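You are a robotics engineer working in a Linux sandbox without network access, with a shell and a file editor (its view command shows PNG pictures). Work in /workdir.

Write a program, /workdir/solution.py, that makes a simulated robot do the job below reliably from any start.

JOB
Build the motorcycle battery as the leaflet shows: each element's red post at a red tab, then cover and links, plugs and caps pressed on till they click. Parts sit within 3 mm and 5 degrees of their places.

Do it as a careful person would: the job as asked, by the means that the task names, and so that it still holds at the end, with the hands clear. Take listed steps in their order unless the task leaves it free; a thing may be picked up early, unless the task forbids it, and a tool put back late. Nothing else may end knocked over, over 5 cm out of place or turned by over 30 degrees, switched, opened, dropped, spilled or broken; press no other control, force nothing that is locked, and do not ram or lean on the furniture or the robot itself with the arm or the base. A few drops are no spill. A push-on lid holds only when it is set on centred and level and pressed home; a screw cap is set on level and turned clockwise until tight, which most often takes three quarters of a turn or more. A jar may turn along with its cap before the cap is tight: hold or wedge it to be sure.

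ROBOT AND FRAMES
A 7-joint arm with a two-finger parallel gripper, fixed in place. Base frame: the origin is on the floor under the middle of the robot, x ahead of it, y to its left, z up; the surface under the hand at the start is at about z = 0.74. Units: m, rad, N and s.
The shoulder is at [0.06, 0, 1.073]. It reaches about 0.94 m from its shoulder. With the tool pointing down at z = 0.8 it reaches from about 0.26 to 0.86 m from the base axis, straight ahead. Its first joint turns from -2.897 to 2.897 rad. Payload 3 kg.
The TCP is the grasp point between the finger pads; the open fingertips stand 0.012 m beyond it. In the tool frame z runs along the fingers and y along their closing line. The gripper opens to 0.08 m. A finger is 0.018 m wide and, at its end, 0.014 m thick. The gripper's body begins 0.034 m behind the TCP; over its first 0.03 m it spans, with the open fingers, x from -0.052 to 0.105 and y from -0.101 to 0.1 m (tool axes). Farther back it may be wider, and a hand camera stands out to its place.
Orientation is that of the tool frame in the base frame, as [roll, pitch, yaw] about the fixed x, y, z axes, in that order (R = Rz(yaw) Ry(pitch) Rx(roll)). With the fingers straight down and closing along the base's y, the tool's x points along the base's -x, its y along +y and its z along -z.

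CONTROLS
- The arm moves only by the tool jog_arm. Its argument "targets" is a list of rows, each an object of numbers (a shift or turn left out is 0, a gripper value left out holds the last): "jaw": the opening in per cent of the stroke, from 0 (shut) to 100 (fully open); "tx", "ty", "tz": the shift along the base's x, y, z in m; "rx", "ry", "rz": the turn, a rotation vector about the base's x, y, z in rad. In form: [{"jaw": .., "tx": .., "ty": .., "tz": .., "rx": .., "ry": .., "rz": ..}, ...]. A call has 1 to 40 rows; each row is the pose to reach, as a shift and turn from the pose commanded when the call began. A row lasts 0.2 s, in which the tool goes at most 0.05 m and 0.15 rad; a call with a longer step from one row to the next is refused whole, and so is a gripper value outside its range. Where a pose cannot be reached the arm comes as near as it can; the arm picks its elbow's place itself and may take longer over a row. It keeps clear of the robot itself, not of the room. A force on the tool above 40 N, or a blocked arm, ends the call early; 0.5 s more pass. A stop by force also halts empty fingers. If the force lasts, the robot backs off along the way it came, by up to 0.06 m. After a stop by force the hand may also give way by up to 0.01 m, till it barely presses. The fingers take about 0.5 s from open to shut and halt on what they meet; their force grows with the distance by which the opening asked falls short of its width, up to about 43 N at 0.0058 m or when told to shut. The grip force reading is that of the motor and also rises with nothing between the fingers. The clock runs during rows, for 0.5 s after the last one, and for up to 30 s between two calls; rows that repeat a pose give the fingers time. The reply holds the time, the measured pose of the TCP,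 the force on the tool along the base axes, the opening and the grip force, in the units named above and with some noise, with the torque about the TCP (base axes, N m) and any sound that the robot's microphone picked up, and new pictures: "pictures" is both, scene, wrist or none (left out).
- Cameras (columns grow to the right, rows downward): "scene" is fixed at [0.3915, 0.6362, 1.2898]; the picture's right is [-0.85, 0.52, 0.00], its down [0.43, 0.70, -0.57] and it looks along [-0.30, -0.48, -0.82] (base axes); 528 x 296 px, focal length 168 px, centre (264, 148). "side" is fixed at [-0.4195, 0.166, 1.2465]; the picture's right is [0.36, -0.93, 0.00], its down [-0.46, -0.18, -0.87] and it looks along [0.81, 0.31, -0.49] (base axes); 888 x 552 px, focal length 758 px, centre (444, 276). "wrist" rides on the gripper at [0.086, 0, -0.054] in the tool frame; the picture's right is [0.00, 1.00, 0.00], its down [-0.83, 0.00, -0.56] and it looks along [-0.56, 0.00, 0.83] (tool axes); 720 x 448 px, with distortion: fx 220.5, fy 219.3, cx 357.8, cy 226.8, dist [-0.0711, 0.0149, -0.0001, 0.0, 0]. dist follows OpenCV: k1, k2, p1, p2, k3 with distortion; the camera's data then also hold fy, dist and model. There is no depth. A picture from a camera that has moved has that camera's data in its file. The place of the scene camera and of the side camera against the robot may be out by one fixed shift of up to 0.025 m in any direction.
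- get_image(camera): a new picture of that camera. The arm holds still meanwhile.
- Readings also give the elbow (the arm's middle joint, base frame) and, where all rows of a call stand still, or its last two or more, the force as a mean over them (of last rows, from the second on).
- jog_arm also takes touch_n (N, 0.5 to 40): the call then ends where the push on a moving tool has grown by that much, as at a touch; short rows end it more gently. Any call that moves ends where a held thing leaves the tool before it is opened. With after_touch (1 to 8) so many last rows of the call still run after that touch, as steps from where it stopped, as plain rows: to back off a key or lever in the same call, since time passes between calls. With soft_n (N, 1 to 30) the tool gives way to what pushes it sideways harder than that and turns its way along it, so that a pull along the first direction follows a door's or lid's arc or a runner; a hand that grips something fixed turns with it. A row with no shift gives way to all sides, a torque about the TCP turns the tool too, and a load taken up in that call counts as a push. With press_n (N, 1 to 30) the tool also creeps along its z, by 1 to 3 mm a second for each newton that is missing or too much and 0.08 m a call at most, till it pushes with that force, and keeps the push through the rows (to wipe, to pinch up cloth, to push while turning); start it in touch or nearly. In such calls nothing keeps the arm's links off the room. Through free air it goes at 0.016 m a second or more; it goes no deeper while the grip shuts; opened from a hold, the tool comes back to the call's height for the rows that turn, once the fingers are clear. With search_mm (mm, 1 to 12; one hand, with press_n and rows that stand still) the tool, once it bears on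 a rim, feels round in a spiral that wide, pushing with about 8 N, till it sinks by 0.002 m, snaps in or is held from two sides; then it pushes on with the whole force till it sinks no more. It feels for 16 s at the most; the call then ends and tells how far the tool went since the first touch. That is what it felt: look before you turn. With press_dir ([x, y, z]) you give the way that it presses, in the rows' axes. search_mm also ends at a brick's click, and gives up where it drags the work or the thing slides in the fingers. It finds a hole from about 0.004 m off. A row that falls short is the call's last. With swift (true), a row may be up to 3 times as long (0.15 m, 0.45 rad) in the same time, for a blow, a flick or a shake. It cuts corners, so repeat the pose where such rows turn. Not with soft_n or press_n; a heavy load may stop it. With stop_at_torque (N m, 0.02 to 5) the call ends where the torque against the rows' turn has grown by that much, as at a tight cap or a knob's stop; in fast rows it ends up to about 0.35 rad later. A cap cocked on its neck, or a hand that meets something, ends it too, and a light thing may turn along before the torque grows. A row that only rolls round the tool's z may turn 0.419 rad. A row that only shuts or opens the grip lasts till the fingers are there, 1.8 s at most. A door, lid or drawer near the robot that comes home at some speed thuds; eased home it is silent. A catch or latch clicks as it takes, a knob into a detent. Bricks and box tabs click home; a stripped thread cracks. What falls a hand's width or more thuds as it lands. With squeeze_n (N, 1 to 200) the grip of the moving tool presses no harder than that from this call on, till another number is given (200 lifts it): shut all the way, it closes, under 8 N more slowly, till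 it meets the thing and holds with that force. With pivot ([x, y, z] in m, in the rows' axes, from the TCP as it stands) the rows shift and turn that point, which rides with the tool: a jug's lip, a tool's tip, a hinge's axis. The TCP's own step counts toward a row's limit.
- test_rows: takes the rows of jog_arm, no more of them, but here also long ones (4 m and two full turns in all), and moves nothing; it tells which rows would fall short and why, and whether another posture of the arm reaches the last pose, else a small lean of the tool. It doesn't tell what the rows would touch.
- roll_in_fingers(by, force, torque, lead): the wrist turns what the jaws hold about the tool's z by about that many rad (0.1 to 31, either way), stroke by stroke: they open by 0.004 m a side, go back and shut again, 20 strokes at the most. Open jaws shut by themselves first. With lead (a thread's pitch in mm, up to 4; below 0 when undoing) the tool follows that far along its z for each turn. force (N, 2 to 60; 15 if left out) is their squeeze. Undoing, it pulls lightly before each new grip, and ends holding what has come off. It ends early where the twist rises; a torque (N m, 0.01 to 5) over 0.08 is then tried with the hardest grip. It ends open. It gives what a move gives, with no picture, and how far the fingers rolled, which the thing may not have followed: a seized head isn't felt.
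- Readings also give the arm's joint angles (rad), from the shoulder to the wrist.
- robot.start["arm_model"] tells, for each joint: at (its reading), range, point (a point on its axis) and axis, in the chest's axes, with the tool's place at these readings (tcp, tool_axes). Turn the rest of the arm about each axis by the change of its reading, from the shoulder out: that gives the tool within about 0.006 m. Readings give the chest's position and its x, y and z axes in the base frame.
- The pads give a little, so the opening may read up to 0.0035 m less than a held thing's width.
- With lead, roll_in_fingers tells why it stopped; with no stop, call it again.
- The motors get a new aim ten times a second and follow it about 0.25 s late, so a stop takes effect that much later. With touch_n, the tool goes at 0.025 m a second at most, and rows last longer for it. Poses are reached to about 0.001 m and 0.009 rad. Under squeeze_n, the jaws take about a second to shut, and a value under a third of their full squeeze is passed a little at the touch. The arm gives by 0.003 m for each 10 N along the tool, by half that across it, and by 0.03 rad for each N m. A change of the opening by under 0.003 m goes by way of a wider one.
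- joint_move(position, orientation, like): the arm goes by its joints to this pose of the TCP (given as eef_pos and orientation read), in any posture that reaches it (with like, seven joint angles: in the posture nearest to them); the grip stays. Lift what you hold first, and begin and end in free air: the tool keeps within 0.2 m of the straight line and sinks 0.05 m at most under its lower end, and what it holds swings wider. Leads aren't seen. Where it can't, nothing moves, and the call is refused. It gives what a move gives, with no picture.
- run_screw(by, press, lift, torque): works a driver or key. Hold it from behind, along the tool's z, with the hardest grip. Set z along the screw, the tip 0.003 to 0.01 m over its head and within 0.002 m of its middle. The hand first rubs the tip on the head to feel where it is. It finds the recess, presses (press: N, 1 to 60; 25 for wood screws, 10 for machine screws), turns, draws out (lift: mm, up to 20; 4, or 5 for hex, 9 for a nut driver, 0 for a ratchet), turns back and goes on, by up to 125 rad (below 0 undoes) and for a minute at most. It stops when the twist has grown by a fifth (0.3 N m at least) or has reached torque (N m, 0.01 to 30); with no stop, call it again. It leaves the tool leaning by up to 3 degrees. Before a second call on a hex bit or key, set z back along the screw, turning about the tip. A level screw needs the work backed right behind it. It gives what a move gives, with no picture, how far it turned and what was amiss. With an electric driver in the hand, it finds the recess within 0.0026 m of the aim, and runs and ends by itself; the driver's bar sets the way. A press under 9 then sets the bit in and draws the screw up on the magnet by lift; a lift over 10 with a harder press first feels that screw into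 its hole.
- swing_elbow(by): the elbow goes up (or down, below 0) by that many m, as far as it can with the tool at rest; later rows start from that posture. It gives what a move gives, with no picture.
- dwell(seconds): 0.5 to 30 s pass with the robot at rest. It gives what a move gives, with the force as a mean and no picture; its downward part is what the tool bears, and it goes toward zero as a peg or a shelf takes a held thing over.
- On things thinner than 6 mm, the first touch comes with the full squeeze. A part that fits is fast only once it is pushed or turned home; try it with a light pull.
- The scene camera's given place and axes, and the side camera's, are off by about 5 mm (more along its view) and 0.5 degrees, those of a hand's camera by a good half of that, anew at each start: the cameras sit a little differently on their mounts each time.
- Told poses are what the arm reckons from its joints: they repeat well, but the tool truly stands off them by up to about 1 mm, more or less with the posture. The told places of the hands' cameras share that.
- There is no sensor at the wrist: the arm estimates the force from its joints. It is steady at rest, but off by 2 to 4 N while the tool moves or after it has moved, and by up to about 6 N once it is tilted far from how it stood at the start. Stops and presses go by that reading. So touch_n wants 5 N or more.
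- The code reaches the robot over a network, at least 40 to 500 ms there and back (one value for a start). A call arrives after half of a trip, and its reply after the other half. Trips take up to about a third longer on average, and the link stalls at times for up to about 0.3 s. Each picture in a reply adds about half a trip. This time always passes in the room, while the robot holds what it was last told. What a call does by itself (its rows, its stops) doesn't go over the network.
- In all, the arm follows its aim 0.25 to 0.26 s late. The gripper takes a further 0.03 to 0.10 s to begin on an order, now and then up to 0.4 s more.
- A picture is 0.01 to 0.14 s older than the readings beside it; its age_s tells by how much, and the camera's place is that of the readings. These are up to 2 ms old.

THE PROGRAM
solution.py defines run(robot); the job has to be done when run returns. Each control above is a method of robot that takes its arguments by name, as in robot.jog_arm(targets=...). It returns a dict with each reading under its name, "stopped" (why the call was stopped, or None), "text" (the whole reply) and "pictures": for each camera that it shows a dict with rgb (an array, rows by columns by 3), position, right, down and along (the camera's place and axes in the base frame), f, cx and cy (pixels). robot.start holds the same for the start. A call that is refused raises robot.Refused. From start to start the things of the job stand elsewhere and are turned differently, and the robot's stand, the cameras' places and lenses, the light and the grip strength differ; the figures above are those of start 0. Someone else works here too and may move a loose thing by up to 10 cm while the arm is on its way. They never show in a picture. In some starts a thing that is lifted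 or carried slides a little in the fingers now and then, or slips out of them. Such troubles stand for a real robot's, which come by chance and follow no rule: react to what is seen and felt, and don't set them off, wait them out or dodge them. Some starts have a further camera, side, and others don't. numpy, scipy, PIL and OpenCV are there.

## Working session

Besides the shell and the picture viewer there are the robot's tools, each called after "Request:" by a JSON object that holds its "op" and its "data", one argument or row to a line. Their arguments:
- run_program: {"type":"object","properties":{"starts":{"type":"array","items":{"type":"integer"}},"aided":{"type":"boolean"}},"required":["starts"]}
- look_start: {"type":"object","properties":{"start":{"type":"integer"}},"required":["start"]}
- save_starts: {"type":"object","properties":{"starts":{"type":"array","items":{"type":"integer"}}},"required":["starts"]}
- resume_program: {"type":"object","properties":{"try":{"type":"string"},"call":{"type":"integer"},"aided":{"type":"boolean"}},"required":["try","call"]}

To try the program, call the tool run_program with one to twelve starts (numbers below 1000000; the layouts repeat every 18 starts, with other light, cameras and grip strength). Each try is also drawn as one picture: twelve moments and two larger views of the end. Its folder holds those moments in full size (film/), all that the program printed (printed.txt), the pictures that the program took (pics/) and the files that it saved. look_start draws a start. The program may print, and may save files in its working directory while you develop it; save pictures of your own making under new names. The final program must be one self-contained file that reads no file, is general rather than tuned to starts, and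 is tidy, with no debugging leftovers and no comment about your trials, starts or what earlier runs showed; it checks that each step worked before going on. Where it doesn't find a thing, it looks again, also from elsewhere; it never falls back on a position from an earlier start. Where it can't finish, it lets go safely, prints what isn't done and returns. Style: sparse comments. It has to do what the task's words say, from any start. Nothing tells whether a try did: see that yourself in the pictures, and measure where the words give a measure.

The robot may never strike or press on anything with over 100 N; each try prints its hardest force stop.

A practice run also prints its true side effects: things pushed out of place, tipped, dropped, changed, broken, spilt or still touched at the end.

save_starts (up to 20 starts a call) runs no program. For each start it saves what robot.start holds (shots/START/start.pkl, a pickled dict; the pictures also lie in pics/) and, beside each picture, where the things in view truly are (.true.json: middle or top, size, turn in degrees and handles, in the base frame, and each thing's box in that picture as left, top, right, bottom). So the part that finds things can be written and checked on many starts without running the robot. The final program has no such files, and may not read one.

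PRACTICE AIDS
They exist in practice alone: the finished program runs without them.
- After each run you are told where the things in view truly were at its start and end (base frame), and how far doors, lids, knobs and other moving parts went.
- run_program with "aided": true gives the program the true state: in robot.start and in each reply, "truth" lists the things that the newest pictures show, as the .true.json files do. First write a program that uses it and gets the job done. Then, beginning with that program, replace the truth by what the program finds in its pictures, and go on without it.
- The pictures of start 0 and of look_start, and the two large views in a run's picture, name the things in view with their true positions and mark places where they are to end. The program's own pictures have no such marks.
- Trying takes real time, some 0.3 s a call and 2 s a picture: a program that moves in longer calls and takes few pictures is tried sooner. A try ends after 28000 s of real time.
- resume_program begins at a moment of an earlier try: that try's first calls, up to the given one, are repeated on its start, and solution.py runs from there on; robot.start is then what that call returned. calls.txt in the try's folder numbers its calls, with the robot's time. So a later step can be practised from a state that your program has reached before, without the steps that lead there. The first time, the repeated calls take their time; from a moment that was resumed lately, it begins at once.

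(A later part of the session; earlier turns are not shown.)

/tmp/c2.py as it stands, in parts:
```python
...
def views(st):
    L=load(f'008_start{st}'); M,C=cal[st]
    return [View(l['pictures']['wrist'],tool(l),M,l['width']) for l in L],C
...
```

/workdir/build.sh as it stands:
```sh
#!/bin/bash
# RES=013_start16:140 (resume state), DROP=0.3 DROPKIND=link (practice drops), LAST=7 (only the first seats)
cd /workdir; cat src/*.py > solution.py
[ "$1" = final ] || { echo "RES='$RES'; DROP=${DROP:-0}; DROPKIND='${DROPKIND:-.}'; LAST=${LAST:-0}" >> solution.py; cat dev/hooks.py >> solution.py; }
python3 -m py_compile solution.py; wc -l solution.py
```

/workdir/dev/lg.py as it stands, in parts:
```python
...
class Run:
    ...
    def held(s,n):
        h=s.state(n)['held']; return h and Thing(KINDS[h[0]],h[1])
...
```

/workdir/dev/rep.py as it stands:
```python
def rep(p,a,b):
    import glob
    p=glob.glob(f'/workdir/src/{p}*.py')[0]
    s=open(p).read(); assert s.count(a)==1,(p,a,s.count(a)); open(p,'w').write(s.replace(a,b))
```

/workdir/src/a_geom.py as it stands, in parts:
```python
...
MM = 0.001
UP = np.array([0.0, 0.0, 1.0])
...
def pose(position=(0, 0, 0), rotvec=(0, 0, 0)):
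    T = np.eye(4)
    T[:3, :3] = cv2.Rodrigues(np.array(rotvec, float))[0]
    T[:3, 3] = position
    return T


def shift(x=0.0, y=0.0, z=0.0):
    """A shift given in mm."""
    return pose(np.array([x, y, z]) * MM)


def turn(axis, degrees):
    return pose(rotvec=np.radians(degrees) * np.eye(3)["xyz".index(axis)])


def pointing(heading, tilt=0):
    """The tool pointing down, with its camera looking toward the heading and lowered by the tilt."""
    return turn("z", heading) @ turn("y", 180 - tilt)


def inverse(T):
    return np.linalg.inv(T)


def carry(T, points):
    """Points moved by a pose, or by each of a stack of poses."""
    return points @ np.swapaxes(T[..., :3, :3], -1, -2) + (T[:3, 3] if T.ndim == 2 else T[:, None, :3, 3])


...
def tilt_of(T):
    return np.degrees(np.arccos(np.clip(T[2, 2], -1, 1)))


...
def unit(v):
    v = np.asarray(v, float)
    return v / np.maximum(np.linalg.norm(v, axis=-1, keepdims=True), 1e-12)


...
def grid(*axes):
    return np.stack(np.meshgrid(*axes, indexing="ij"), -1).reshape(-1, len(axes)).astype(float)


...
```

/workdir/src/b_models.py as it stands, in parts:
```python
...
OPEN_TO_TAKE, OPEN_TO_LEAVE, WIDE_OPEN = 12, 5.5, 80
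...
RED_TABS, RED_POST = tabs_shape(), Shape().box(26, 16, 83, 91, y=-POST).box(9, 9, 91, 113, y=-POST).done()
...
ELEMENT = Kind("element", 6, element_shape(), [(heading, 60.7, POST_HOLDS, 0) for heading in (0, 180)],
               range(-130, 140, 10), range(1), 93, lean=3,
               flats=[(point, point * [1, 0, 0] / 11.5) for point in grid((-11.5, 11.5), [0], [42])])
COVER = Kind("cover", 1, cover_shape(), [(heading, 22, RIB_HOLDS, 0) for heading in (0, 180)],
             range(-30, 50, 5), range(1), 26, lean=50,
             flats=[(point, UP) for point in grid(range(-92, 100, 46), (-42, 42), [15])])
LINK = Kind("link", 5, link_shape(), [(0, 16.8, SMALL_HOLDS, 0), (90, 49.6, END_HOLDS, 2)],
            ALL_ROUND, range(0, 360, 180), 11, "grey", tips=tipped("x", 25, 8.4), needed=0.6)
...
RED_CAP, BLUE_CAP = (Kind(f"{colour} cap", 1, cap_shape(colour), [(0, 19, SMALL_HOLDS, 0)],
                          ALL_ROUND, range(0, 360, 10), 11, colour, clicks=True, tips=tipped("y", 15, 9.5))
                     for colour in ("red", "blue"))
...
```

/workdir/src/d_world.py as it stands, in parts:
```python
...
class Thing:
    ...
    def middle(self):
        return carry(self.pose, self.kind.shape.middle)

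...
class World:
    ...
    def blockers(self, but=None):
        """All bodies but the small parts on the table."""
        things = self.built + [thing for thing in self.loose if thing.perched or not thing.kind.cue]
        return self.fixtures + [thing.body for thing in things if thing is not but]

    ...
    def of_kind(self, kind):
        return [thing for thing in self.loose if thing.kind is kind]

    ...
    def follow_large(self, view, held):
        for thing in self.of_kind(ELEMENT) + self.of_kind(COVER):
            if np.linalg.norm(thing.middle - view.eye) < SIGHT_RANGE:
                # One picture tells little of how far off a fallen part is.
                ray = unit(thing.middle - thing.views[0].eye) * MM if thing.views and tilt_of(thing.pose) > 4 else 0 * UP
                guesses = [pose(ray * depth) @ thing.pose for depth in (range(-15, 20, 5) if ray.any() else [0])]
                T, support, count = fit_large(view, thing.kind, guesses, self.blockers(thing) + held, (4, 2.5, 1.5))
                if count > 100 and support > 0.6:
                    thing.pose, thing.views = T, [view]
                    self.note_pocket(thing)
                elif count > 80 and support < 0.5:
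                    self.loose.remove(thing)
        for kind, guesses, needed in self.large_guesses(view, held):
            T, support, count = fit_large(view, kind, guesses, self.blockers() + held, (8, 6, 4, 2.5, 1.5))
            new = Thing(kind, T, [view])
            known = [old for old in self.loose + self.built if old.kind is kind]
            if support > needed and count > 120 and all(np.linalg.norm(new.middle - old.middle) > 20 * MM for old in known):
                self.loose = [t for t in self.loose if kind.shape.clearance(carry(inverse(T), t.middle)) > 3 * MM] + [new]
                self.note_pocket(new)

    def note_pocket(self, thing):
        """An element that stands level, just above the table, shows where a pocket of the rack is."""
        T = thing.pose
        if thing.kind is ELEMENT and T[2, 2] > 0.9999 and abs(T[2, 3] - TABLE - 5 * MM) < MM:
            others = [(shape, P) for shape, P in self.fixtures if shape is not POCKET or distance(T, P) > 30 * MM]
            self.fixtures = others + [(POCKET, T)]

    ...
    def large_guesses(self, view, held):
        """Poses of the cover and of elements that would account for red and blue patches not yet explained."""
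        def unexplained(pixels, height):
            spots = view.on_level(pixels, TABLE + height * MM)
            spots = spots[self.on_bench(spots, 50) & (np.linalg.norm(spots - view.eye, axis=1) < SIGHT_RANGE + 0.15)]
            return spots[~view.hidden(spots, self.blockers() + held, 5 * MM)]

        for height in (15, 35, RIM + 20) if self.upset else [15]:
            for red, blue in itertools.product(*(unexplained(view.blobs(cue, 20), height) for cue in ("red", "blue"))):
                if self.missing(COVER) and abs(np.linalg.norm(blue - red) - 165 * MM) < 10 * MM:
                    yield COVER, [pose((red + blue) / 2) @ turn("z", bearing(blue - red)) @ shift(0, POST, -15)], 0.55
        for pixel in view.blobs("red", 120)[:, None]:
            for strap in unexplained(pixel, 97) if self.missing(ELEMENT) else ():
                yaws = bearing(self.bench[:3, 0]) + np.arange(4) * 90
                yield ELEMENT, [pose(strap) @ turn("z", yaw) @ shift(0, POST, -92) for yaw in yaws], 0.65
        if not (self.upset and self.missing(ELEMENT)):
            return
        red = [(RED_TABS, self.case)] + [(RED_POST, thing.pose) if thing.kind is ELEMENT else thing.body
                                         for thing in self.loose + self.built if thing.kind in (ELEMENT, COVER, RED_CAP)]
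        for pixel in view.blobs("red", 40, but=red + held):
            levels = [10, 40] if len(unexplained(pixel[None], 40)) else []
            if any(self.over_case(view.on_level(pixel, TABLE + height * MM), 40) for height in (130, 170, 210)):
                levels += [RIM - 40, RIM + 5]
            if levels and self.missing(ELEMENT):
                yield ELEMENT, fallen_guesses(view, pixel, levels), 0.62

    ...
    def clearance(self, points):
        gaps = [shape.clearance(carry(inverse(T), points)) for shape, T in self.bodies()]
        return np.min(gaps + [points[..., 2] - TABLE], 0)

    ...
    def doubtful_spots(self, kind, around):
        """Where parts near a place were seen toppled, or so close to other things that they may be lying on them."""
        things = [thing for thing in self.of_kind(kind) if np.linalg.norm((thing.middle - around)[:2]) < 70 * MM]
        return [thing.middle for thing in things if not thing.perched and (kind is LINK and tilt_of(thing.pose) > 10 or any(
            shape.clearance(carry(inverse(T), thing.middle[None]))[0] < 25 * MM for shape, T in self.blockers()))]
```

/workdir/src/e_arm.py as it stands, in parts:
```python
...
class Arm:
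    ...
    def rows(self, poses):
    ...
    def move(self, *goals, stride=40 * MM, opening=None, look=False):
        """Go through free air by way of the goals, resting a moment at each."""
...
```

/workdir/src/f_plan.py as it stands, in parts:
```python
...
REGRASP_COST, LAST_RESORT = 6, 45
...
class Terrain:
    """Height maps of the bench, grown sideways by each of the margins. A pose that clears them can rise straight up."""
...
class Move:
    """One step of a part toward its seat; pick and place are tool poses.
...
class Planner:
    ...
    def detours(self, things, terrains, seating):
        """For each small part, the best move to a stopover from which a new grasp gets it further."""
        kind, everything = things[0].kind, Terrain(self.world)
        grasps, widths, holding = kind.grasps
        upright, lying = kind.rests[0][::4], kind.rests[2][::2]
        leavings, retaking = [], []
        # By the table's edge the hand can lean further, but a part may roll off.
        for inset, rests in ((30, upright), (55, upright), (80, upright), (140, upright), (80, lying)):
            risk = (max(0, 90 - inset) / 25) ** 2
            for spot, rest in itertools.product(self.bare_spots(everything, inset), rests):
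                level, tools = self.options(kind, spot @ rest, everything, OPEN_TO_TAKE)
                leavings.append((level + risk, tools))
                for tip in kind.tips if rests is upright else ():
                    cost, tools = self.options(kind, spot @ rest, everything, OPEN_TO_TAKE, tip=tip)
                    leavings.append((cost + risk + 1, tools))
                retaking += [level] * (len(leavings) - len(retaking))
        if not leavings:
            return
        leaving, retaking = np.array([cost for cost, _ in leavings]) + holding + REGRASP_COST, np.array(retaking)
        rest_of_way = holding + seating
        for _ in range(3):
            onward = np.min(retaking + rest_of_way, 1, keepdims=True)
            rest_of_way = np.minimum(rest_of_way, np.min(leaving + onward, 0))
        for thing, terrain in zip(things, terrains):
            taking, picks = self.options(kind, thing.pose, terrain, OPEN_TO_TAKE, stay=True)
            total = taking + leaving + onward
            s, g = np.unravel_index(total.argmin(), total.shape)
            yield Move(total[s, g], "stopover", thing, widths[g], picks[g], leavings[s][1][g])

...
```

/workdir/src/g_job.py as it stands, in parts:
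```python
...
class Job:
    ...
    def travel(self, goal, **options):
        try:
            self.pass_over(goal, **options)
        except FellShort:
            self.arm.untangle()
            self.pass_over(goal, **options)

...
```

```bash
cd /workdir && sed -n 1655,2121p solution.py
```

```text
# ---------------------------------------------------------------- the job

@dataclass(eq=False)
class Seat:
    """A part's place, in the frame of the case (elements, cover) or of the cover (the rest)."""
    name: str
    kind: Kind
    place: np.ndarray


def leaflet_order():
    seats = [Seat(f"element {i + 1}", ELEMENT, shift(CELLS[i], 0, 12) @ turn("z", 180 * (i % 2)))
             for i in (0, 2, 4, 1, 3, 5)]
    seats.append(Seat("cover", COVER, shift(z=RIM - 6)))
    seats += [Seat(f"link {i + 1}-{i + 2}", LINK, shift(CELLS[i] + 16.5, -POST if i % 2 else POST, 15))
              for i in (0, 2, 4, 1, 3)]
    seats += [Seat(cap.name, cap, shift(CELLS[i], -POST, 15)) for cap, i in ((RED_CAP, 0), (BLUE_CAP, 5))]
    # The end plugs go first: with a neighbour in, there is no room for the fingers beside the caps.
    return seats + [Seat(f"plug {i + 1}", PLUG, shift(CELLS[i], 0, 17.3)) for i in (0, 5, 1, 2, 3, 4)]


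OVER_CASE = [shift(x, y, z) @ pointing(heading, tilt) for x, y, z, heading, tilt in
             ((0, 0, 220, 90, -20), (10, 0, 200, 0, 0), (0, 20, 165, 90, 0), (-10, 0, 190, 180, 0))]
SURVEY = ((-270, -10), (-130, -150), (70, -150), (290, -140), (380, -40), (240, 50))
AROUND_RACK = ((-270, -90), (-270, 70), (-370, -10), (-170, -10), (-60, -130), (-60, 120), (60, 0))
BEHIND_CASE = ((-120, 150), (120, 150))
FEELING = [(0, 0)] + [(radius * np.cos(a), radius * np.sin(a))
                      for radius, angles in ((1.4, (0, 180, 90, 270)), (2.5, (0, 180, 60, 240, 120, 300)))
                      for a in np.radians(angles)]


class Job:
    def __init__(self, robot):
        self.arm = Arm(robot)
        self.mount, self.gain = NOMINAL_MOUNT, np.ones(3)
        self.world = self.planner = None
        self.held = self.origin = self.width = None
        self.filled = []

    # ------------------------------------------------------------ looking

    def view(self, reply=None):
        reply = reply or self.arm.reply
        return View(reply["pictures"]["wrist"], tool_pose(reply), reply["width"], self.mount, self.gain)

    def find_bench(self):
        """Look round for the case, and end over it with all of it in view."""
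        arm, start = self.arm, bearing(self.arm.pose[:3, 3])
        lookouts = [turn("z", np.clip(start + swing, -150, 150)) @ shift(520, 0, 1100) @ pointing(0, -10)
                    for swing in (0, -35, 35, -70, 70, -105, 105)]
        for lookout in [shift(z=max(0, 1100 - arm.pose[2, 3] / MM)) @ arm.pose] + lookouts:
            arm.move(pose(UP * max(0, lookout[2, 3] - arm.pose[2, 3])) @ arm.pose, lookout, opening=WIDE_OPEN, look=True)
            bench = find_case(self.view())
            for _ in range(3):
                if bench is None or not arm.can_reach(bench @ OVER_CASE[0]):
                    break
                arm.move(bench @ OVER_CASE[0], look=True)
                guess, bench = bench, find_case(self.view())
                if bench is not None and distance(guess, bench) < 20 * MM:
                    return bench
        raise Stuck("the case was not found")

    def get_bearings(self):
        """Find the case, measure how the camera sits on the hand, and map the bench."""
        bench, replies = self.find_bench(), [self.arm.reply]
        for tool in OVER_CASE[1:]:
            self.arm.move(bench @ tool, look=True)
            replies.append(self.arm.reply)
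        self.mount, bench, support = calibrate([self.view(reply) for reply in replies[1:]], bench)
        if support < 0.5:
            raise Stuck("the pictures of the case don't agree")
        self.gain = white_balance(self.view(replies[0]), bench)
        views = [self.view(replies[i]) for i in (0, 1, 3)]
        self.world = World(bench, views)
        self.planner = Planner(self.world, self.arm)
        self.world.observe(views[0])

    def look_from(self, tool):
        self.travel(tool, opening=WIDE_OPEN, look=True)
        view = self.view()
        self.world.observe(view)
        return view

    def look_at(self, point, heading=90, slant=False):
        if self.arm.is_tangled():
            self.arm.untangle()
        tool = self.planner.vantage(point, self.mount, heading, slant)
        return None if tool is None else self.look_from(tool)

    def examine(self, kind, spot, heading=90):
        """Look from three sides at a small part that may lie in any attitude."""
        views = [self.look_at(spot, heading + swing, slant=True) for swing in (0, 120, 240)]
        if any(views):
            self.world.examine(kind, [view for view in views if view], spot)

    def survey(self, heading=90, until=lambda: False):
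        for x, y in SURVEY:
            if not until():
                self.look_at(carry(self.world.bench, np.array([x, y, 0]) * MM), heading)

    def loose(self, kind):
        """The loose parts of a kind; looks for them, from several sides, if none is known."""
        for heading in (90, 20, 160):
            self.world.upset |= not self.world.of_kind(kind)
            self.survey(heading, until=lambda: self.world.of_kind(kind))
            if kind.cue and not self.world.of_kind(kind):
                self.find_small(kind, self.world.bench[:3, 3], heading)
        if not self.world.of_kind(kind):
            raise Stuck(f"no {kind.name} was found")
        return self.world.of_kind(kind)

    # ------------------------------------------------------------ moving parts

    def load(self):
        """Points on the held part, in tool axes."""
        if self.held is None:
            return np.zeros((0, 3))
        corners = self.held.kind.shape.hull / MM
        return carry(self.held.pose, box_skin(corners.min(0), corners.max(0), 12) * MM)

    def travel(self, goal, **options):
        try:
            self.pass_over(goal, **options)
        except FellShort:
            self.arm.untangle()
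            self.pass_over(goal, **options)

    def pass_over(self, goal, **options):
        """Go up, over everything on the way, and straight down to the goal."""
        here, terrain = self.arm.pose, Terrain(self.world)
        way = np.array([here] + between(here, goal, 10 * MM, 0.06))
        floor = max(self.world.unmapped, 130 * MM * (self.held is None and self.world.missing(ELEMENT)))
        height = max(np.max(way[:, 2, 3] + terrain.lift(way, self.load(), floor)), here[2, 3], goal[2, 3])
        over = pose(UP * (height - goal[2, 3])) @ goal
        self.arm.rise_to(height)
        self.arm.move(*([over, goal] if height > goal[2, 3] + 2 * MM else [goal]), **options)

    def has_grip(self):
        return abs(self.arm.width / MM + 0.5 - self.width) < 2.5

    def sight(self, seat):
        """Go over a part that suits the seat and find it afresh from there; gives the move to make with it."""
        kind, target = seat.kind, self.target(seat)
        headings = iter((90, 20, 160))
        for _ in range(8):
            if self.arm.is_tangled():
                self.arm.untangle()
            move = self.planner.plan(self.loose(kind), target)
            if move is None:
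                heading = next(headings, None)
                if heading is None:
                    break
                self.survey(heading)
                for thing in self.world.of_kind(kind):
                    self.look_at(thing.middle, heading)
                continue
            hover = shift(z=60 if kind is ELEMENT else 80) @ move.pick
            hover[2, 3] += max(0, Terrain(self.world).lift([hover], self.load())[0])
            expected = move.thing.middle
            view = self.look_from(hover)
            seen = [other for other in self.world.of_kind(kind)
                    if view in other.views and np.linalg.norm(other.middle - expected) < 15 * MM]
            if not seen:
                if move.thing in self.world.loose:
                    self.world.loose.remove(move.thing)
                view = self.look_at(expected)
                seen = [other for other in self.world.of_kind(kind)
                        if view in other.views and np.linalg.norm(other.middle - expected) < 5 * MM]
            move = seen and self.planner.plan(seen, target)
            if move:
                return move
        raise Trouble(f"no way was found to take the {kind.name}")

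    def haul(self, move):
        arm = self.arm
        self.travel(shift(z=25) @ move.pick, opening=move.width)
        if arm.lower(31 * MM, 10, 1.5 * MM):
            end = pose(move.place[:3, 3] - move.pick[:3, 3]) @ arm.pose
            arm.send([arm.pose] * 3 + between(arm.pose, end, 4 * MM), press_dir=[0, 0, -1],
                     press_n=14 if move.thing.kind is COVER else 24)
            move.thing.pose = pose((arm.pose - move.pick)[:3, 3] * [1, 1, 0]) @ move.thing.pose
            move.thing.views = []
        arm.send([shift(z=15) @ arm.pose])
        self.look_at(move.thing.middle)

    def take(self, move):
        arm, thing = self.arm, move.thing
        self.planner.failed.append(move.pick)
        # The way in is as upright as the pads allow.
        up = unit(UP - move.pick[:3, 1] * move.pick[2, 1])
        up /= up[2]
        start = pose(22 * MM * up) @ move.pick
        if angle_between(arm.pose, start) > 15 or np.linalg.norm((arm.pose - start)[:2, 3]) > 15 * MM:
            self.travel(shift(z=38) @ start, opening=move.width + OPEN_TO_TAKE)
        arm.settle(start, opening=move.width + OPEN_TO_TAKE)
        arm.lower(arm.pose[2, 3] - move.pick[2, 3], 9, 4 * MM, up)
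        if arm.pose[2, 3] - move.pick[2, 3] > 3 * MM:
            raise Trouble(f"the fingers met something on the way down to the {thing.kind.name}")
        arm.grip(0)
        self.width = max(arm.width / MM, 7) if move.way == "pinch" else move.width
        if not self.has_grip():
            arm.grip(move.width + OPEN_TO_TAKE)
            raise Trouble(f"the fingers didn't close on the {thing.kind.name} as they should")
        self.planner.failed.pop()
        self.world.loose.remove(thing)
        self.held, self.origin = Thing(thing.kind, inverse(move.pick) @ thing.pose), thing.pose

    def measure_grip(self, view):
        """Find how the part sits in the fingers, where it may have slid or tipped."""
        shape, needed, pivot = self.held.kind.shape, self.held.kind.needed, view.tool
        expected = pivot @ self.held.pose
        spread = (1.5, 0.5, 1.5, 0.5, 2, 0.5 if len(self.held.kind.spins) < 3 else 0)
        best = fit([view], shape, expected, spread, pivot=pivot)
        for x, z, tip in grid((0, -4, 4), (0, 4, 8), (0, -8, 8, -16, 16)):
            if best[1] < needed + 0.2:
                guess = pivot @ shift(x, 0, z) @ turn("y", tip) @ self.held.pose
                best = max(best, fit([view], shape, guess, spread, pivot=pivot, reaches=(6, 4, 2.5, 1.5)),
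                           key=lambda result: result[1] - angle_between(result[0], expected) / 50)
        if best[1] < needed - 0.03 or not self.has_grip():
            raise Trouble(f"the {self.held.kind.name} is not in the fingers as it should be")
        self.held.pose = inverse(pivot) @ best[0]

    def stand_up(self, slip):
        """Turn the fallen element that is held up onto its foot, and stand it in the rack."""
        arm, held = self.arm, self.held
        shares = np.linspace(0, 1, 3 + int(tilt_of(self.origin) / 5))[1:]
        steps = [righting(self.origin, arm.pose, slip, share) for share in shares]
        arm.send([tool for _, tool in steps], touch_n=20)
        self.origin, tool = steps[-1]
        held.pose = inverse(tool) @ self.origin @ shift(z=-3)
        if not self.has_grip():
            self.let_go()
            raise Trouble("the element left the fingers")
        arm.move(shift(z=25) @ tool, stride=15 * MM)
        self.origin = self.planner.free_pocket(held.pose)
        self.set_down(self.origin)

    def target(self, seat):
        return (self.world.cover.pose if seat.kind.cue else self.world.case) @ seat.place

    def locate_battery(self, view, held=()):
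        """Measure the case, or the cover once it is on, anew from this posture of the arm."""
        world = self.world
        shape, T = world.cover.body if world.cover else (CASE, world.case)
        blockers = [thing.body for thing in world.built + world.loose if thing is not world.cover] + list(held)
        T, support, count = fit([view], shape, T, (1.5, 1.5, 1, 0, 0, 0.5), blockers)
        if support > 0.45 and count > 60:
            if world.cover:
                world.cover.pose = T
            else:
                world.case = T

    def take_aim(self, seat, seated):
        """The tool pose that seats the held part, from one picture of both the part and its place.

        seated is the pose that the part is to have, seen from its seat.
        """
        kind = seat.kind
        goal = self.target(seat) @ seated @ inverse(self.held.pose)
        ahead = unit(-goal[:3, 0] * [1, 1, 0]) * {ELEMENT: 45, COVER: 110}.get(kind, 0) * MM
        sighting = pose(ahead + UP * (kind.entry + 20) * MM) @ goal
        sighting[2, 3] += max(0, Terrain(self.world).lift([sighting], self.load())[0])
        self.travel(sighting, look=True)
        view = self.view()
        self.measure_grip(view)
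        self.locate_battery(view, [(kind.shape, view.tool @ self.held.pose)])
        return self.target(seat) @ seated @ inverse(self.held.pose)

    def set_in(self, seat, move):
        """Lower the held part into its seat, feeling round for it if it lands on an edge."""
        kind, arm = seat.kind, self.arm
        seated = inverse(self.target(seat)) @ move.place @ self.held.pose
        stride = {ELEMENT: 5, COVER: 2.5}.get(kind, 1.5) * MM
        for x, y in FEELING:
            goal = self.take_aim(seat, seated)
            aside = unit(goal[:3, 0] * [1, 1, 0]) * x + unit(goal[:3, 1] * [1, 1, 0]) * y
            above = pose((aside + UP * (kind.entry + 4)) * MM) @ goal
            arm.settle(above)
            touched = arm.lower(arm.pose[2, 3] - goal[2, 3] + 9 * MM, 8, stride)
            if not self.has_grip():
                raise Trouble(f"the {kind.name} left the fingers")
            if touched and arm.pose[2, 3] - goal[2, 3] < 3 * MM and (not kind.clicks or self.press_home()):
                return
            arm.move(pose(UP * (above[2, 3] - arm.pose[2, 3])) @ arm.pose, stride=15 * MM)
        raise Trouble(f"{seat.name} doesn't go into its place")

    def press_home(self):
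        for force in (8, 14, 22):
            if not self.arm.heard("snap"):
                self.arm.lower(18 * MM, force, 1 * MM)
        return self.arm.heard("snap")

    def let_go(self):
        thing, self.held = Thing(self.held.kind, self.arm.pose @ self.held.pose), None
        self.arm.grip((self.width if self.has_grip() else self.arm.width / MM) + OPEN_TO_LEAVE)
        self.arm.move(shift(z=30) @ self.arm.pose, stride=20 * MM)
        return thing

    def set_down(self, resting, measure=True):
        """Stand or lay the held part on the table."""
        arm = self.arm
        self.travel(shift(z=60 if measure or self.held.kind.cue else 130) @ resting @ inverse(self.held.pose), look=measure)
        if measure:
            self.measure_grip(self.view())
            arm.settle(shift(z=16 if self.held.kind.cue else 35) @ resting @ inverse(self.held.pose))
        level = (resting @ inverse(self.held.pose))[2, 3]
        # A touch that comes early is tried once more, as it may have been noise.
        for _ in range(2):
            if arm.pose[2, 3] > level + 4 * MM:
                arm.lower(arm.pose[2, 3] - level + 8 * MM, 6, (1.5 if measure else 3) * MM)
        thing = self.let_go()
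        self.world.loose.append(thing)
        if thing.kind.cue and not measure:
            self.examine(thing.kind, thing.middle)
        else:
            self.look_at(thing.middle)

    def shows_seated(self, view, seat, thing):
        """Whether the view shows the part in its place."""
        self.locate_battery(view, [thing.body])
        blockers = [(CASE, self.world.case)] * (seat.kind is ELEMENT)
        blockers += [other.body for other in self.world.built if other.kind is not COVER and other is not thing]
        spread = (2, 2, 0, 0, 0, 2) if len(seat.kind.spins) < 3 else (2, 2, 0, 0, 0, 0)
        T, support, _ = fit([view], seat.kind.shape, self.target(seat), spread, blockers)
        # What has clicked needs less proof, and a cap hardly shows against its ring.
        needed = seat.kind.needed + (-0.05 if seat.kind.clicks else 0.05)
        if support > needed and distance(T, self.target(seat)) < 3 * MM:
            thing.pose = T
            return True
        return False

    def fill(self, seat):
        for _ in range(7):
            move = self.sight(seat)
            if move.way == "haul":
                self.haul(move)
                continue
            self.take(move)
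            if move.way == "seat":
                break
            if move.way == "righting":
                self.stand_up(move.slip)
            else:
                self.set_down(move.place @ self.held.pose, measure=move.way == "stopover")
        else:
            raise Trouble(f"the {seat.kind.name} could not be got into a good grip")
        self.set_in(seat, move)
        thing = self.let_go()
        self.arm.move(shift(z=55) @ self.arm.pose, opening=WIDE_OPEN, look=True)
        self.world.built.append(thing)
        views = itertools.chain([self.view()], (self.look_at(thing.middle, heading) for heading in (20, 160, 90)))
        if not any(view and self.shows_seated(view, seat, thing) for view in views):
            self.world.built.remove(thing)
            raise Trouble(f"{seat.name} is not seen in its place")
        self.filled.append(seat)
        if seat.kind is COVER:
            self.world.cover = thing

    def press_loosened(self):
        """If a cap or plug was heard to come loose, press on each until all have clicked again."""
        arm, pressed = self.arm, [thing for thing in self.world.built if thing.kind.clicks]
        for thing in sorted(pressed, key=lambda thing: distance(thing.pose, arm.pose)):
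            if arm.clicked < len(pressed):
                top = thing.pose @ shift(z=thing.kind.shape.hull[:, 2].max() / MM + 12)
                above = pose(top[:3, 3] + 8 * MM * UP) @ pointing(bearing(self.world.bench[:3, 1]))
                self.travel(shift(z=25) @ above, opening=0)
                arm.settle(above)
                self.press_home()
                arm.move(shift(z=40) @ arm.pose)
        return arm.clicked >= len(pressed)

    def recover(self, seat):
        """Put down what is held, or look for what was dropped or missed."""
        self.world.upset = True
        spot = np.r_[self.arm.pose[:2, 3], TABLE]
        if self.put_back():
            return
        if seat.kind.cue:
            self.find_small(seat.kind, spot)
        else:
            self.find_large(seat, spot)

    def put_back(self):
        """Take a part that is still in the fingers back to where it was; tells whether there was one."""
        if self.held is not None:
            self.arm.grip(0)
            if self.arm.width > 5 * MM:
                self.set_down(self.origin, measure=False)
                return True
        self.held = None
        return False

    def find_small(self, kind, spot, heading=90):
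        """Look for a small part, first near a spot, then on the battery and all over the bench."""
        world, examined = self.world, []
        points = [carry(world.bench, np.array([x, y, 0]) * MM) for x, y in SURVEY + BEHIND_CASE]
        for point in [spot, world.bench[:3, 3]] + sorted(points, key=lambda point: np.linalg.norm(point - spot)):
            view = self.look_at(point + UP * RIM * MM * world.over_case(point), heading)
            places = world.doubtful_spots(kind, spot)
            if view and world.missing(kind):
                places += world.strange_spots(view, kind)[:2]
            for place in places:
                if all(np.linalg.norm(place - other) > 20 * MM for other in examined):
                    examined.append(place)
                    self.examine(kind, place, heading)
                    if not world.missing(kind):
                        break
            if not world.missing(kind):
                break

    def find_large(self, seat, spot):
        """Look for a dropped part and any that it took along; from high up at first, as it may stand on the case."""
        world, kind, low = self.world, seat.kind, self.world.unmapped
        around = [carry(world.bench, np.array([x, y, 0]) * MM) for x, y in (AROUND_RACK if kind is ELEMENT else SURVEY)]
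        around.sort(key=lambda point: np.linalg.norm(point - spot))
        looks = [(spot, heading, 0.24) for heading in (90, 160, 20) if world.over_case(spot, 90)]
        looks += [(point, heading, low) for heading in (90, 160, 20) for point in [spot] + around]
        try:
            for point, heading, world.unmapped in looks:
                view, in_cell = self.look_at(point, heading), Thing(kind, self.target(seat))
                if view and kind is ELEMENT and world.over_case(point) and world.missing(kind) \
                        and self.shows_seated(view, seat, in_cell):
                    world.built.append(in_cell)
                    self.filled.append(seat)
                if not world.missing(kind):
                    break
        finally:
            world.unmapped = low

    def build(self, seats):
        self.get_bearings()
        self.survey()
        for seat in seats:
            for attempt in range(8):
                try:
                    if attempt:
                        self.recover(seat)
                    if seat not in self.filled:
                        self.fill(seat)
                    break
                except Trouble as trouble:
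                    print(f"{seat.name}: {trouble}")
            else:
                raise Stuck(f"{seat.name} could not be set in")
        if not self.press_loosened():
            raise Stuck("a cap or plug has come loose")

    def withdraw(self):
        """Put down what is held and take the hand clear."""
        try:
            self.put_back()
            self.arm.rise_to(TABLE + 0.25)
        except Trouble as trouble:
            print(f"the hand could not be taken clear: {trouble}")


def run(robot):
    job, seats = Job(robot), leaflet_order()
    try:
        job.build(seats)
        print("the battery is built")
    except (Trouble, Stuck) as reason:
        print(f"stopped: {reason}")
        print("not done:", ", ".join(seat.name for seat in seats if seat not in job.filled) or "the last check")
    job.withdraw()
```

```bash
cd /workdir && awk 'length>120 {print FILENAME":"FNR": "$0}' src/*.py; cat dev/rep.py; python3 -m pyflakes solution.py 2>&1 | head; ls start0/pics
```

```text
src/c_vision.py:128:     points, along, face, other = (rows[::4] for rows in (shape.points - shape.middle, shape.along, shape.face, shape.other))
src/d_world.py:26:         return other.kind.shape.clearance(carry(inverse(other.pose) @ self.pose, self.kind.shape.points)).min() < -4 * MM
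src/d_world.py:79:               (grid([0], [-42, -12, 0, 12, 42], [82]), UP, (-0.5, 1)), (grid([0], range(-40, 41, 20), [0]), -UP, (-0.5, 1))]
src/d_world.py:83:         inside = np.vstack([grid([side * 11.5], (-36, 36), (10, 30, 50, 70)), grid([side * 11.5], (-12, 12), (10, 40, 70))])
src/d_world.py:132:         return np.sum(np.sum(blurred[row, column] * shown, -1) * np.where(normals.any(1), np.clip(4 * facing, 0, 1), 1), 1)
src/d_world.py:246:                 ray = unit(thing.middle - thing.views[0].eye) * MM if thing.views and tilt_of(thing.pose) > 4 else 0 * UP
src/d_world.py:258:             if support > needed and count > 120 and all(np.linalg.norm(new.middle - old.middle) > 20 * MM for old in known):
src/d_world.py:259:                 self.loose = [t for t in self.loose if kind.shape.clearance(carry(inverse(T), t.middle)) > 3 * MM] + [new]
src/d_world.py:290:                                          for thing in self.loose + self.built if thing.kind in (ELEMENT, COVER, RED_CAP)]
src/d_world.py:424:         _, _, stats, middles = cv2.connectedComponentsWithStats(cv2.morphologyEx(patches, cv2.MORPH_CLOSE, np.ones((9, 9))))
src/d_world.py:438:         others = [thing.body for thing in self.loose + self.built if thing.kind.cue and np.linalg.norm(thing.middle - spot) < 0.1]
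src/d_world.py:465:         self.loose = [thing for thing in before if thing.kind is not kind or np.linalg.norm(thing.middle - spot) > 22 * MM]
src/d_world.py:488:         return [thing.middle for thing in things if not thing.perched and (kind is LINK and tilt_of(thing.pose) > 10 or any(
src/f_plan.py:34:     return element, element @ shift(z=101 - 3 * share) @ turn("y", share * slip) @ shift(z=-101) @ inverse(fallen) @ tool
src/f_plan.py:145:         cost = (np.maximum(stretch - 0.66, 0) / 0.03) ** 2 + (roll / 150) ** 4 + (np.maximum(0.3 - beside, 0) / 0.05) ** 2
src/f_plan.py:233:             spots = [carry(thing.pose, point * MM) for point, normal in kind.flats if (thing.pose[2, :3] @ normal) > 0.9]
src/f_plan.py:234:             presses = np.array([pose(spot) @ pointing(heading, tilt) @ shift(-9 * np.sign(tilt), 0, -12) for spot in spots
src/f_plan.py:273:                 yield Move(LAST_RESORT + cost.min() + leaving.min(), "pinch", thing, width, pick, places[leaving.argmin()])
src/g_job.py:54:             arm.move(pose(UP * max(0, lookout[2, 3] - arm.pose[2, 3])) @ arm.pose, lookout, opening=WIDE_OPEN, look=True)
src/g_job.py:304:         self.travel(shift(z=60 if measure or self.held.kind.cue else 130) @ resting @ inverse(self.held.pose), look=measure)
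def rep(p,a,b):
    import glob
    p=glob.glob(f'/workdir/src/{p}*.py')[0]
    s=open(p).read(); assert s.count(a)==1,(p,a,s.count(a)); open(p,'w').write(s.replace(a,b))
python3.13: No module named pyflakes
000_scene.json
000_scene.png
000_side.json
000_side.png
000_wrist.json
000_wrist.png
```

View /workdir/start0/pics/000_side.png

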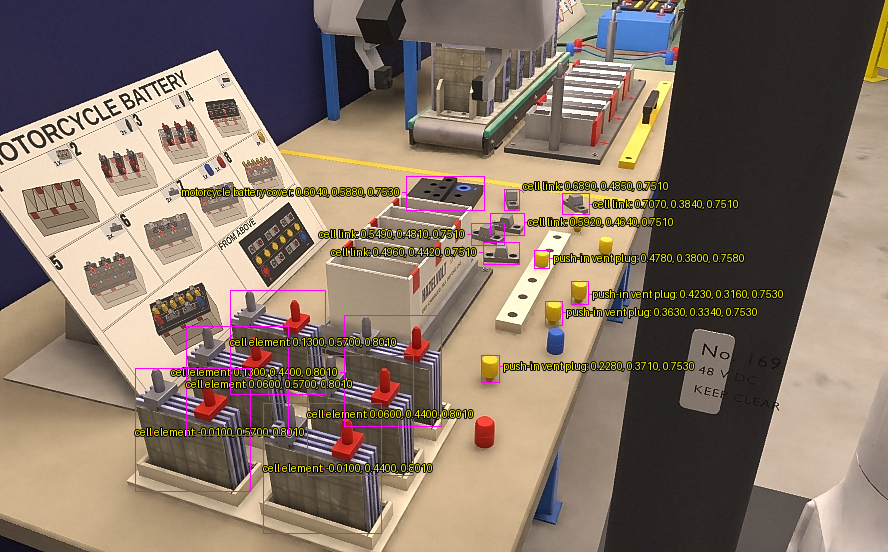

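```bash
cd /workdir && cp -r src backup/src_pre_tidy && python3 - <<'EOF'
import sys; sys.path.insert(0,'dev')
from rep import rep
rep('c_','''    points, along, face, other = (rows[::4] for rows in (shape.points - shape.middle, shape.along, shape.face, shape.other))
''','''    points = shape.points[::4] - shape.middle
    along, face, other = shape.along[::4], shape.face[::4], shape.other[::4]
''')
rep('d_','''        return other.kind.shape.clearance(carry(inverse(other.pose) @ self.pose, self.kind.shape.points)).min() < -4 * MM
''','''        points = carry(inverse(other.pose) @ self.pose, self.kind.shape.points)
        return other.kind.shape.clearance(points).min() < -4 * MM
''')
rep('d_','''              (grid([0], [-42, -12, 0, 12, 42], [82]), UP, (-0.5, 1)), (grid([0], range(-40, 41, 20), [0]), -UP, (-0.5, 1))]
''','''              (grid([0], [-42, -12, 0, 12, 42], [82]), UP, (-0.5, 1)),
              (grid([0], range(-40, 41, 20), [0]), -UP, (-0.5, 1))]
''')
rep('d_','''        inside = np.vstack([grid([side * 11.5], (-36, 36), (10, 30, 50, 70)), grid([side * 11.5], (-12, 12), (10, 40, 70))])
''','''        inside = np.vstack([grid([side * 11.5], (-36, 36), (10, 30, 50, 70)),
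                            grid([side * 11.5], (-12, 12), (10, 40, 70))])
''')
rep('d_','''        return np.sum(np.sum(blurred[row, column] * shown, -1) * np.where(normals.any(1), np.clip(4 * facing, 0, 1), 1), 1)
''','''        visible = np.where(normals.any(1), np.clip(4 * facing, 0, 1), 1)
        return np.sum(np.sum(blurred[row, column] * shown, -1) * visible, 1)
''')
rep('d_','''                ray = unit(thing.middle - thing.views[0].eye) * MM if thing.views and tilt_of(thing.pose) > 4 else 0 * UP
                guesses = [pose(ray * depth) @ thing.pose for depth in (range(-15, 20, 5) if ray.any() else [0])]
''','''                guesses = [thing.pose]
                if thing.views and tilt_of(thing.pose) > 4:
                    ray = unit(thing.middle - thing.views[0].eye) * MM
                    guesses = [pose(ray * depth) @ thing.pose for depth in range(-15, 20, 5)]
''')
rep('d_','''                # One picture tells little of how far off a fallen part is.
                guesses = [thing.pose]
                if thing.views and tilt_of(thing.pose) > 4:
''','''                guesses = [thing.pose]
                if thing.views and tilt_of(thing.pose) > 4:
                    # One picture tells little of how far off a fallen part is.
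''')
rep('d_','''            known = [old for old in self.loose + self.built if old.kind is kind]
            if support > needed and count > 120 and all(np.linalg.norm(new.middle - old.middle) > 20 * MM for old in known):
                self.loose = [t for t in self.loose if kind.shape.clearance(carry(inverse(T), t.middle)) > 3 * MM] + [new]
                self.note_pocket(new)
''','''            gaps = [np.linalg.norm(new.middle - old.middle) for old in self.loose + self.built if old.kind is kind]
            if support > needed and count > 120 and min(gaps, default=np.inf) > 20 * MM:
                self.loose = [old for old in self.loose
                              if kind.shape.clearance(carry(inverse(T), old.middle)) > 3 * MM] + [new]
                self.note_pocket(new)
''')
rep('d_','''        red = [(RED_TABS, self.case)] + [(RED_POST, thing.pose) if thing.kind is ELEMENT else thing.body
                                         for thing in self.loose + self.built if thing.kind in (ELEMENT, COVER, RED_CAP)]
''','''        red = [(RED_TABS, self.case)]
        red += [(RED_POST, thing.pose) if thing.kind is ELEMENT else thing.body
                for thing in self.loose + self.built if thing.kind in (ELEMENT, COVER, RED_CAP)]
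''')
rep('d_','''        _, _, stats, middles = cv2.connectedComponentsWithStats(cv2.morphologyEx(patches, cv2.MORPH_CLOSE, np.ones((9, 9))))
''','''        patches = cv2.morphologyEx(patches, cv2.MORPH_CLOSE, np.ones((9, 9)))
        _, _, stats, middles = cv2.connectedComponentsWithStats(patches)
''')
rep('d_','''        others = [thing.body for thing in self.loose + self.built if thing.kind.cue and np.linalg.norm(thing.middle - spot) < 0.1]
''','''        others = [thing.body for thing in self.loose + self.built
                  if thing.kind.cue and np.linalg.norm(thing.middle - spot) < 0.1]
''')
rep('d_','''        self.loose = [thing for thing in before if thing.kind is not kind or np.linalg.norm(thing.middle - spot) > 22 * MM]
''','''        self.loose = [thing for thing in before
                      if thing.kind is not kind or np.linalg.norm(thing.middle - spot) > 22 * MM]
''')
rep('d_','''        things = [thing for thing in self.of_kind(kind) if np.linalg.norm((thing.middle - around)[:2]) < 70 * MM]
        return [thing.middle for thing in things if not thing.perched and (kind is LINK and tilt_of(thing.pose) > 10 or any(
            shape.clearance(carry(inverse(T), thing.middle[None]))[0] < 25 * MM for shape, T in self.blockers()))]
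''','''        def doubtful(thing):
            gap = min(shape.clearance(carry(inverse(T), thing.middle)) for shape, T in self.blockers())
            return gap < 25 * MM or kind is LINK and tilt_of(thing.pose) > 10

        return [thing.middle for thing in self.of_kind(kind)
                if not thing.perched and np.linalg.norm((thing.middle - around)[:2]) < 70 * MM and doubtful(thing)]
''')
rep('f_','''    return element, element @ shift(z=101 - 3 * share) @ turn("y", share * slip) @ shift(z=-101) @ inverse(fallen) @ tool
''','''    slipped = shift(z=101 - 3 * share) @ turn("y", share * slip) @ shift(z=-101)
    return element, element @ slipped @ inverse(fallen) @ tool
''')
rep('f_','''        cost = (np.maximum(stretch - 0.66, 0) / 0.03) ** 2 + (roll / 150) ** 4 + (np.maximum(0.3 - beside, 0) / 0.05) ** 2
''','''        cost = (np.maximum(stretch - 0.66, 0) / 0.03) ** 2 + (np.maximum(0.3 - beside, 0) / 0.05) ** 2
        cost += (roll / 150) ** 4
''')
rep('f_','''            spots = [carry(thing.pose, point * MM) for point, normal in kind.flats if (thing.pose[2, :3] @ normal) > 0.9]
            presses = np.array([pose(spot) @ pointing(heading, tilt) @ shift(-9 * np.sign(tilt), 0, -12) for spot in spots
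                                for heading, tilt in grid(range(0, 360, 15), range(-40, 45, 5))]).reshape(-1, 4, 4)
''','''            spots = [carry(thing.pose, point * MM) for point, normal in kind.flats if thing.pose[2, :3] @ normal > 0.9]
            ways = grid(range(0, 360, 15), range(-40, 45, 5))
            presses = np.array([pose(spot) @ pointing(heading, tilt) @ shift(-9 * np.sign(tilt), 0, -12)
                                for spot in spots for heading, tilt in ways]).reshape(-1, 4, 4)
''')
rep('f_','''                yield Move(LAST_RESORT + cost.min() + leaving.min(), "pinch", thing, width, pick, places[leaving.argmin()])
''','''                total = LAST_RESORT + cost.min() + leaving.min()
                yield Move(total, "pinch", thing, width, pick, places[leaving.argmin()])
''')
rep('f_','''        kind, everything = things[0].kind, Terrain(self.world)
        grasps, widths, holding = kind.grasps
''','''        kind, everything = things[0].kind, Terrain(self.world)
        _, widths, holding = kind.grasps
''')
rep('g_','''            arm.move(pose(UP * max(0, lookout[2, 3] - arm.pose[2, 3])) @ arm.pose, lookout, opening=WIDE_OPEN, look=True)
''','''            risen = pose(UP * max(0, lookout[2, 3] - arm.pose[2, 3])) @ arm.pose
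            arm.move(risen, lookout, opening=WIDE_OPEN, look=True)
''')
rep('g_','''        self.travel(shift(z=60 if measure or self.held.kind.cue else 130) @ resting @ inverse(self.held.pose), look=measure)
''','''        height = 60 if measure or self.held.kind.cue else 130
        self.travel(shift(z=height) @ resting @ inverse(self.held.pose), look=measure)
''')
EOF
awk 'length>120 {print FILENAME":"FNR": "$0}' src/*.py; ./build.sh final; cat dev/hooks.py; grep -n "grasps" src/f_plan.py
```

```text
2142 solution.py


# DEV HOOKS
import re, pickle, time, traceback, io
np.set_printoptions(suppress=True, precision=1, linewidth=200)
_run = run
_log = open("trace.txt", "w", buffering=1) if __name__ != "offline" else None
CAP = 2700; _q = [0]; _n = [0]; _pics = []; _J = [None]; _t0 = time.time()
def T_(*a): print(*a, file=_log)
def bp(T):
    W = _J[0].world
    if W is None: return (T[:3, 3] * 1000).round(1)
    L = inverse(W.bench) @ T
    return (L[:3, 3] * 1000).round(1)
def tp(T):
    W = _J[0].world
    L = T if W is None else inverse(W.bench) @ T
    return "%s h%.0f t%.0f" % ((L[:3, 3] * 1000).round(1), bearing(L[:3, 1]) - 90, np.degrees(np.arcsin(-L[2, 0])))
def d6(T): return np.r_[T[:3, 3] * 1000, np.degrees(rotvec(T))].round(1)
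class Spy:
    def __init__(s, r): s._r = r; s.start = r.start; s.Refused = r.Refused
    def __getattr__(s, name):
        def call(**k):
            if time.time() - _t0 > CAP: raise RuntimeError("dev time cap")
            l = getattr(s._r, name)(**k); _n[0] += 1
            if name == "joint_move": T_("   UNTANGLE", np.array(_q[0]).round(2).tolist(), "->", np.array(l["joint angles"]).round(2).tolist(), l["stopped"])
            if name != "test_rows": _q[0] = l["joint angles"]
            if name == "test_rows":
                if "every row is in reach" not in l["text"]: T_(_n[0], "test", l["text"][:200].replace("\n", " "))
                return l
            T_(_n[0], "t%.0f/%.0f" % (l["time"], time.time() - _t0), len(k.get("targets", ())), {a: b for a, b in k.items() if a != "targets"} or "", tp(tool_pose(l)), "w%.1f" % (l["width"] * 1000), "F", np.array(l["wrist_force"]), re.sub(r"stopped in row (\d+): the force on the tool changed by as much.*", r"touch\1", l["stopped"] or ""), l.get("heard") or "")
            if l.get("pictures"):
                l["n"] = _n[0]
                _pics.append({a: ({c: {x: y for x, y in p.items() if x != "rgb"} for c, p in b.items()} if a == "pictures" else b) for a, b in l.items()})
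                cv2.imwrite("v%04d.png" % _n[0], np.ascontiguousarray(l["pictures"]["wrist"]["rgb"][..., ::-1]))
            return l
        return call
def wrap(cls, name, after):
    f = getattr(cls, name)
    def g(s, *a, **k):
        t = time.process_time(); r = f(s, *a, **k); after(s, r, a, time.process_time() - t); return r
    setattr(cls, name, g)
_states = {}
def state():
    J = _J[0]; W = J.world
    return dict(mount=J.mount, gain=J.gain, bench=W.bench, case=W.case, edge=W.front_edge, tape=W.tape, holes=W.holes, fix=[({id(CASE): "CASE", id(NEST): "NEST", id(NEXT_STATION): "NEXT_STATION", id(LEAFLET): "LEAFLET", id(STRIP): "STRIP", id(POCKET): "POCKET"}[id(s)], T) for s, T in W.fixtures],
                loose=[(t.kind.name, t.pose) for t in W.loose], perched=[t.perched for t in W.loose], built=[(t.kind.name, t.pose) for t in W.built], held=J.held and (J.held.kind.name, J.held.pose))
def _obs(s, r, a, t):
    T_("   saw", [len(s.of_kind(k)) for k in (ELEMENT, COVER, LINK, PLUG, RED_CAP, BLUE_CAP)], "cpu%.1f" % t); _states[_n[0]] = state()
wrap(World, "observe", _obs)
wrap(Planner, "plan", lambda s, r, a, t: T_("   plan none") if r is None else T_("   plan", r.thing.kind.name, bp(pose(r.thing.middle)), "up%.0f" % r.thing.pose[2, 2], "cost%.1f" % r.cost, "pick", tp(r.pick), "place", tp(r.place), r.way, "cpu%.1f" % t))
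_mg = Job.measure_grip
def _mg2(s, view, *a):
    b = s.held.pose; _states[_n[0]] = state(); _mg(s, view, *a)
    T_("   grip", d6(s.held.pose @ inverse(b)), "sup%.2f" % fit([view], s.held.kind.shape, view.tool @ s.held.pose, (.1, 0, 0, 0, 0, 0), reaches=(1.5,))[1]); _states[_n[0]] = state()
Job.measure_grip = _mg2
wrap(Job, "locate_battery", lambda s, r, a, t: T_("   battery", d6(inverse(s.world.bench) @ (s.world.cover.pose if s.world.cover else s.world.case))))
wrap(Job, "take_aim", lambda s, r, a, t: T_("   aim", tp(r)))
_fit = fit; _lastfit = [None]; _lastsearch = [None]
def fit(*a, **k):
    _lastfit[0] = _fit(*a, **k); return _lastfit[0]
wrap(World, "search_pose", lambda s, r, a, t: _lastsearch.__setitem__(0, r))
def _seated(s, r, a, t):
    T_("   SEATED" if r else "   NOT SEATED", a[1].name, "sup%.2f" % _lastfit[0][1], d6(inverse(s.target(a[1])) @ _lastfit[0][0])); _states[_n[0]] = state()
wrap(Job, "shows_seated", _seated)
wrap(Job, "get_bearings", lambda s, r, a, t: T_("   mount", d6(inverse(NOMINAL_MOUNT) @ s.mount), "bench", d6(s.world.bench), "edge", s.world.front_edge, s.world.tape, [d6(inverse(s.world.bench) @ T) for _, T in s.world.fixtures[3:5]]))
wrap(World, "examine", lambda s, r, a, t: (T_("   EXAMINE", a[0].name, bp(pose(a[2])), "sup%.2f n%d" % _lastsearch[0][1:], [(bp(pose(x.middle)).tolist(), round(tilt_of(x.pose))) for x in s.loose if x.perched], "cpu%.1f" % t), _exam.append((_n[0], a[0].name, a[2]))))
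_exam = []
wrap(Job, "__init__", lambda s, r, a, t: _J.__setitem__(0, s))
_print = print
def print(*a, **k):
    _print(*a, **k)
    if "file" not in k:
        _print("!!", *a, file=_log); pickle.dump((_pics, _states), open("log.pkl", "wb"))
def run(robot):
    try:
        _run(Spy(robot))
    except Exception:
        print(traceback.format_exc()[-900:])
    finally:
        pickle.dump((_pics, _states), open("log.pkl", "wb")); print("calls", _n[0], "real %.0f s cpu %.0f mem %d" % (time.time() - _t0, time.process_time(), __import__("resource").getrusage(0).ru_maxrss // 1000))

if RES:
    def _resumed(s):
        _, st = pickle.load(open("/workdir/runs/%s/log.pkl" % RES.split(":")[0], "rb"))
        st = st[max(k for k in st if k <= int(RES.split(":")[1]))]
        K = {k.name: k for k in (ELEMENT, COVER) + SMALL_KINDS}
        W = s.world = World.__new__(World); s.mount, s.gain = st["mount"], st["gain"]
        W.bench, W.case, W.front_edge, W.holes, W.tape = st["bench"], st["case"], st["edge"], st["holes"], st["tape"]
        W.fixtures = [(globals()[k], T) for k, T in st["fix"]]; W.loose = [Thing(K[k], T, [], p) for (k, T), p in zip(st["loose"], st["perched"])]; W.built = [Thing(K[k], T) for k, T in st["built"]]
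        W.unmapped = .03; W.upset = False; W.cover = next((t for t in W.built if t.kind is COVER), None); s.planner = Planner(W, s.arm)
        s.arm.clicked = sum(t.kind.clicks for t in W.built); _states[0] = state()
    Job.get_bearings = _resumed
    _fill = Job.fill; _sv = Job.survey
    def _survey(s, *a, **k):
        if a or k: _sv(s, *a, **k)
    Job.survey = _survey
    def _fill2(s, seat):
        if len(s.filled) < len(s.world.built): s.filled.append(seat)
        else: _fill(s, seat)
    Job.fill = _fill2
if LAST:
    _lo = leaflet_order
    leaflet_order = lambda: _lo()[:LAST]
if DROP:
    import random as _random
    _move = Arm.move; _rng = _random.Random()
    _dropped = []
    def _move2(s, *goals, **k):
        J = _J[0]; h = J.held
        if h is not None and re.search(DROPKIND, h.kind.name) and _dropped.count(len(J.world.built)) < 1 and "stride" not in k and _rng.random() < DROP:
            way = between(s.pose, goals[0], 5 * MM); T = _rng.choice(way)
            _move(s, T); _dropped.append(len(J.world.built))
            s.send([s.pose] * 4, min(80, J.width + 12)); s.send([shift(z=30) @ s.pose], 0)
            T_("!! DEV DROP", h.kind.name, "from", bp(T @ h.pose)); raise Trouble("dev drop")
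        _move(s, *goals, **k)
    Arm.move = _move2
if RES and LAST == 6:
    _build = Job.get_bearings
    def _gb(s):
        _build(s); s.find_large(leaflet_order()[len(s.world.built)], np.r_[s.arm.pose[:2, 3], TABLE])
    Job.get_bearings = _gb
3:# ---------------------------------------------------------------- choosing grasps
171:        grasps, widths, _ = kind.grasps
172:        tools = (T @ np.array([turn("z", spin) for spin in kind.spins]) @ tip)[None] @ grasps[:, None]
193:        _, widths, holding = kind.grasps
221:        grasps, widths, holding = ELEMENT.grasps
222:        angles = np.degrees(np.arctan2(grasps[:, 0, 2], -grasps[:, 2, 2]))
245:            slip = np.maximum(np.degrees(np.arccos(-kind.grasps[0][:, 2, 2])) - 40, 0)
246:            rest_of_way = kind.grasps[2] + (seating if kind is COVER else 8 + (slip / 15) ** 2)
282:        _, widths, holding = kind.grasps
```

```bash
cd /workdir && ls runs | tail -12; tail -5 runs/026_start40/calls.txt; tail -5 runs/026_start40/trace.txt; ls runs/026_start40 | head -5; for r in runs/026_*; do echo $r $(wc -l < $r/calls.txt); done
```

```text
025_start49
025_start50
026_start40
026_start43
026_start44
026_start45
026_start46
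026_start47
026_start48
026_start51
026_start52
026_start53
487 978.6 s jog_arm
488 979.9 s jog_arm
489 981.3 s jog_arm
490 982.8 s jog_arm
491 984.2 s jog_arm
   battery [ 0.9  0.1 98.5  0.   0.  -0.3]
   SEATED plug 5 sup0.96 [-0.3 -0.   0.   0.   0.  -0. ]
!! the battery is built
491 t984/1846 3  [ 50.4  -0.3 249.4] h-140 t15 w80.1 F [-0.6  0.6 -2.3]  
!! calls 491 real 1846 s cpu 138 mem 515
calls.txt
film
film.png
log.pkl
pics
runs/026_start40 491
runs/026_start43 370
runs/026_start44 480
runs/026_start45 392
runs/026_start46 444
runs/026_start47 414
runs/026_start48 424
runs/026_start51 388
runs/026_start52 435
runs/026_start53 423
```

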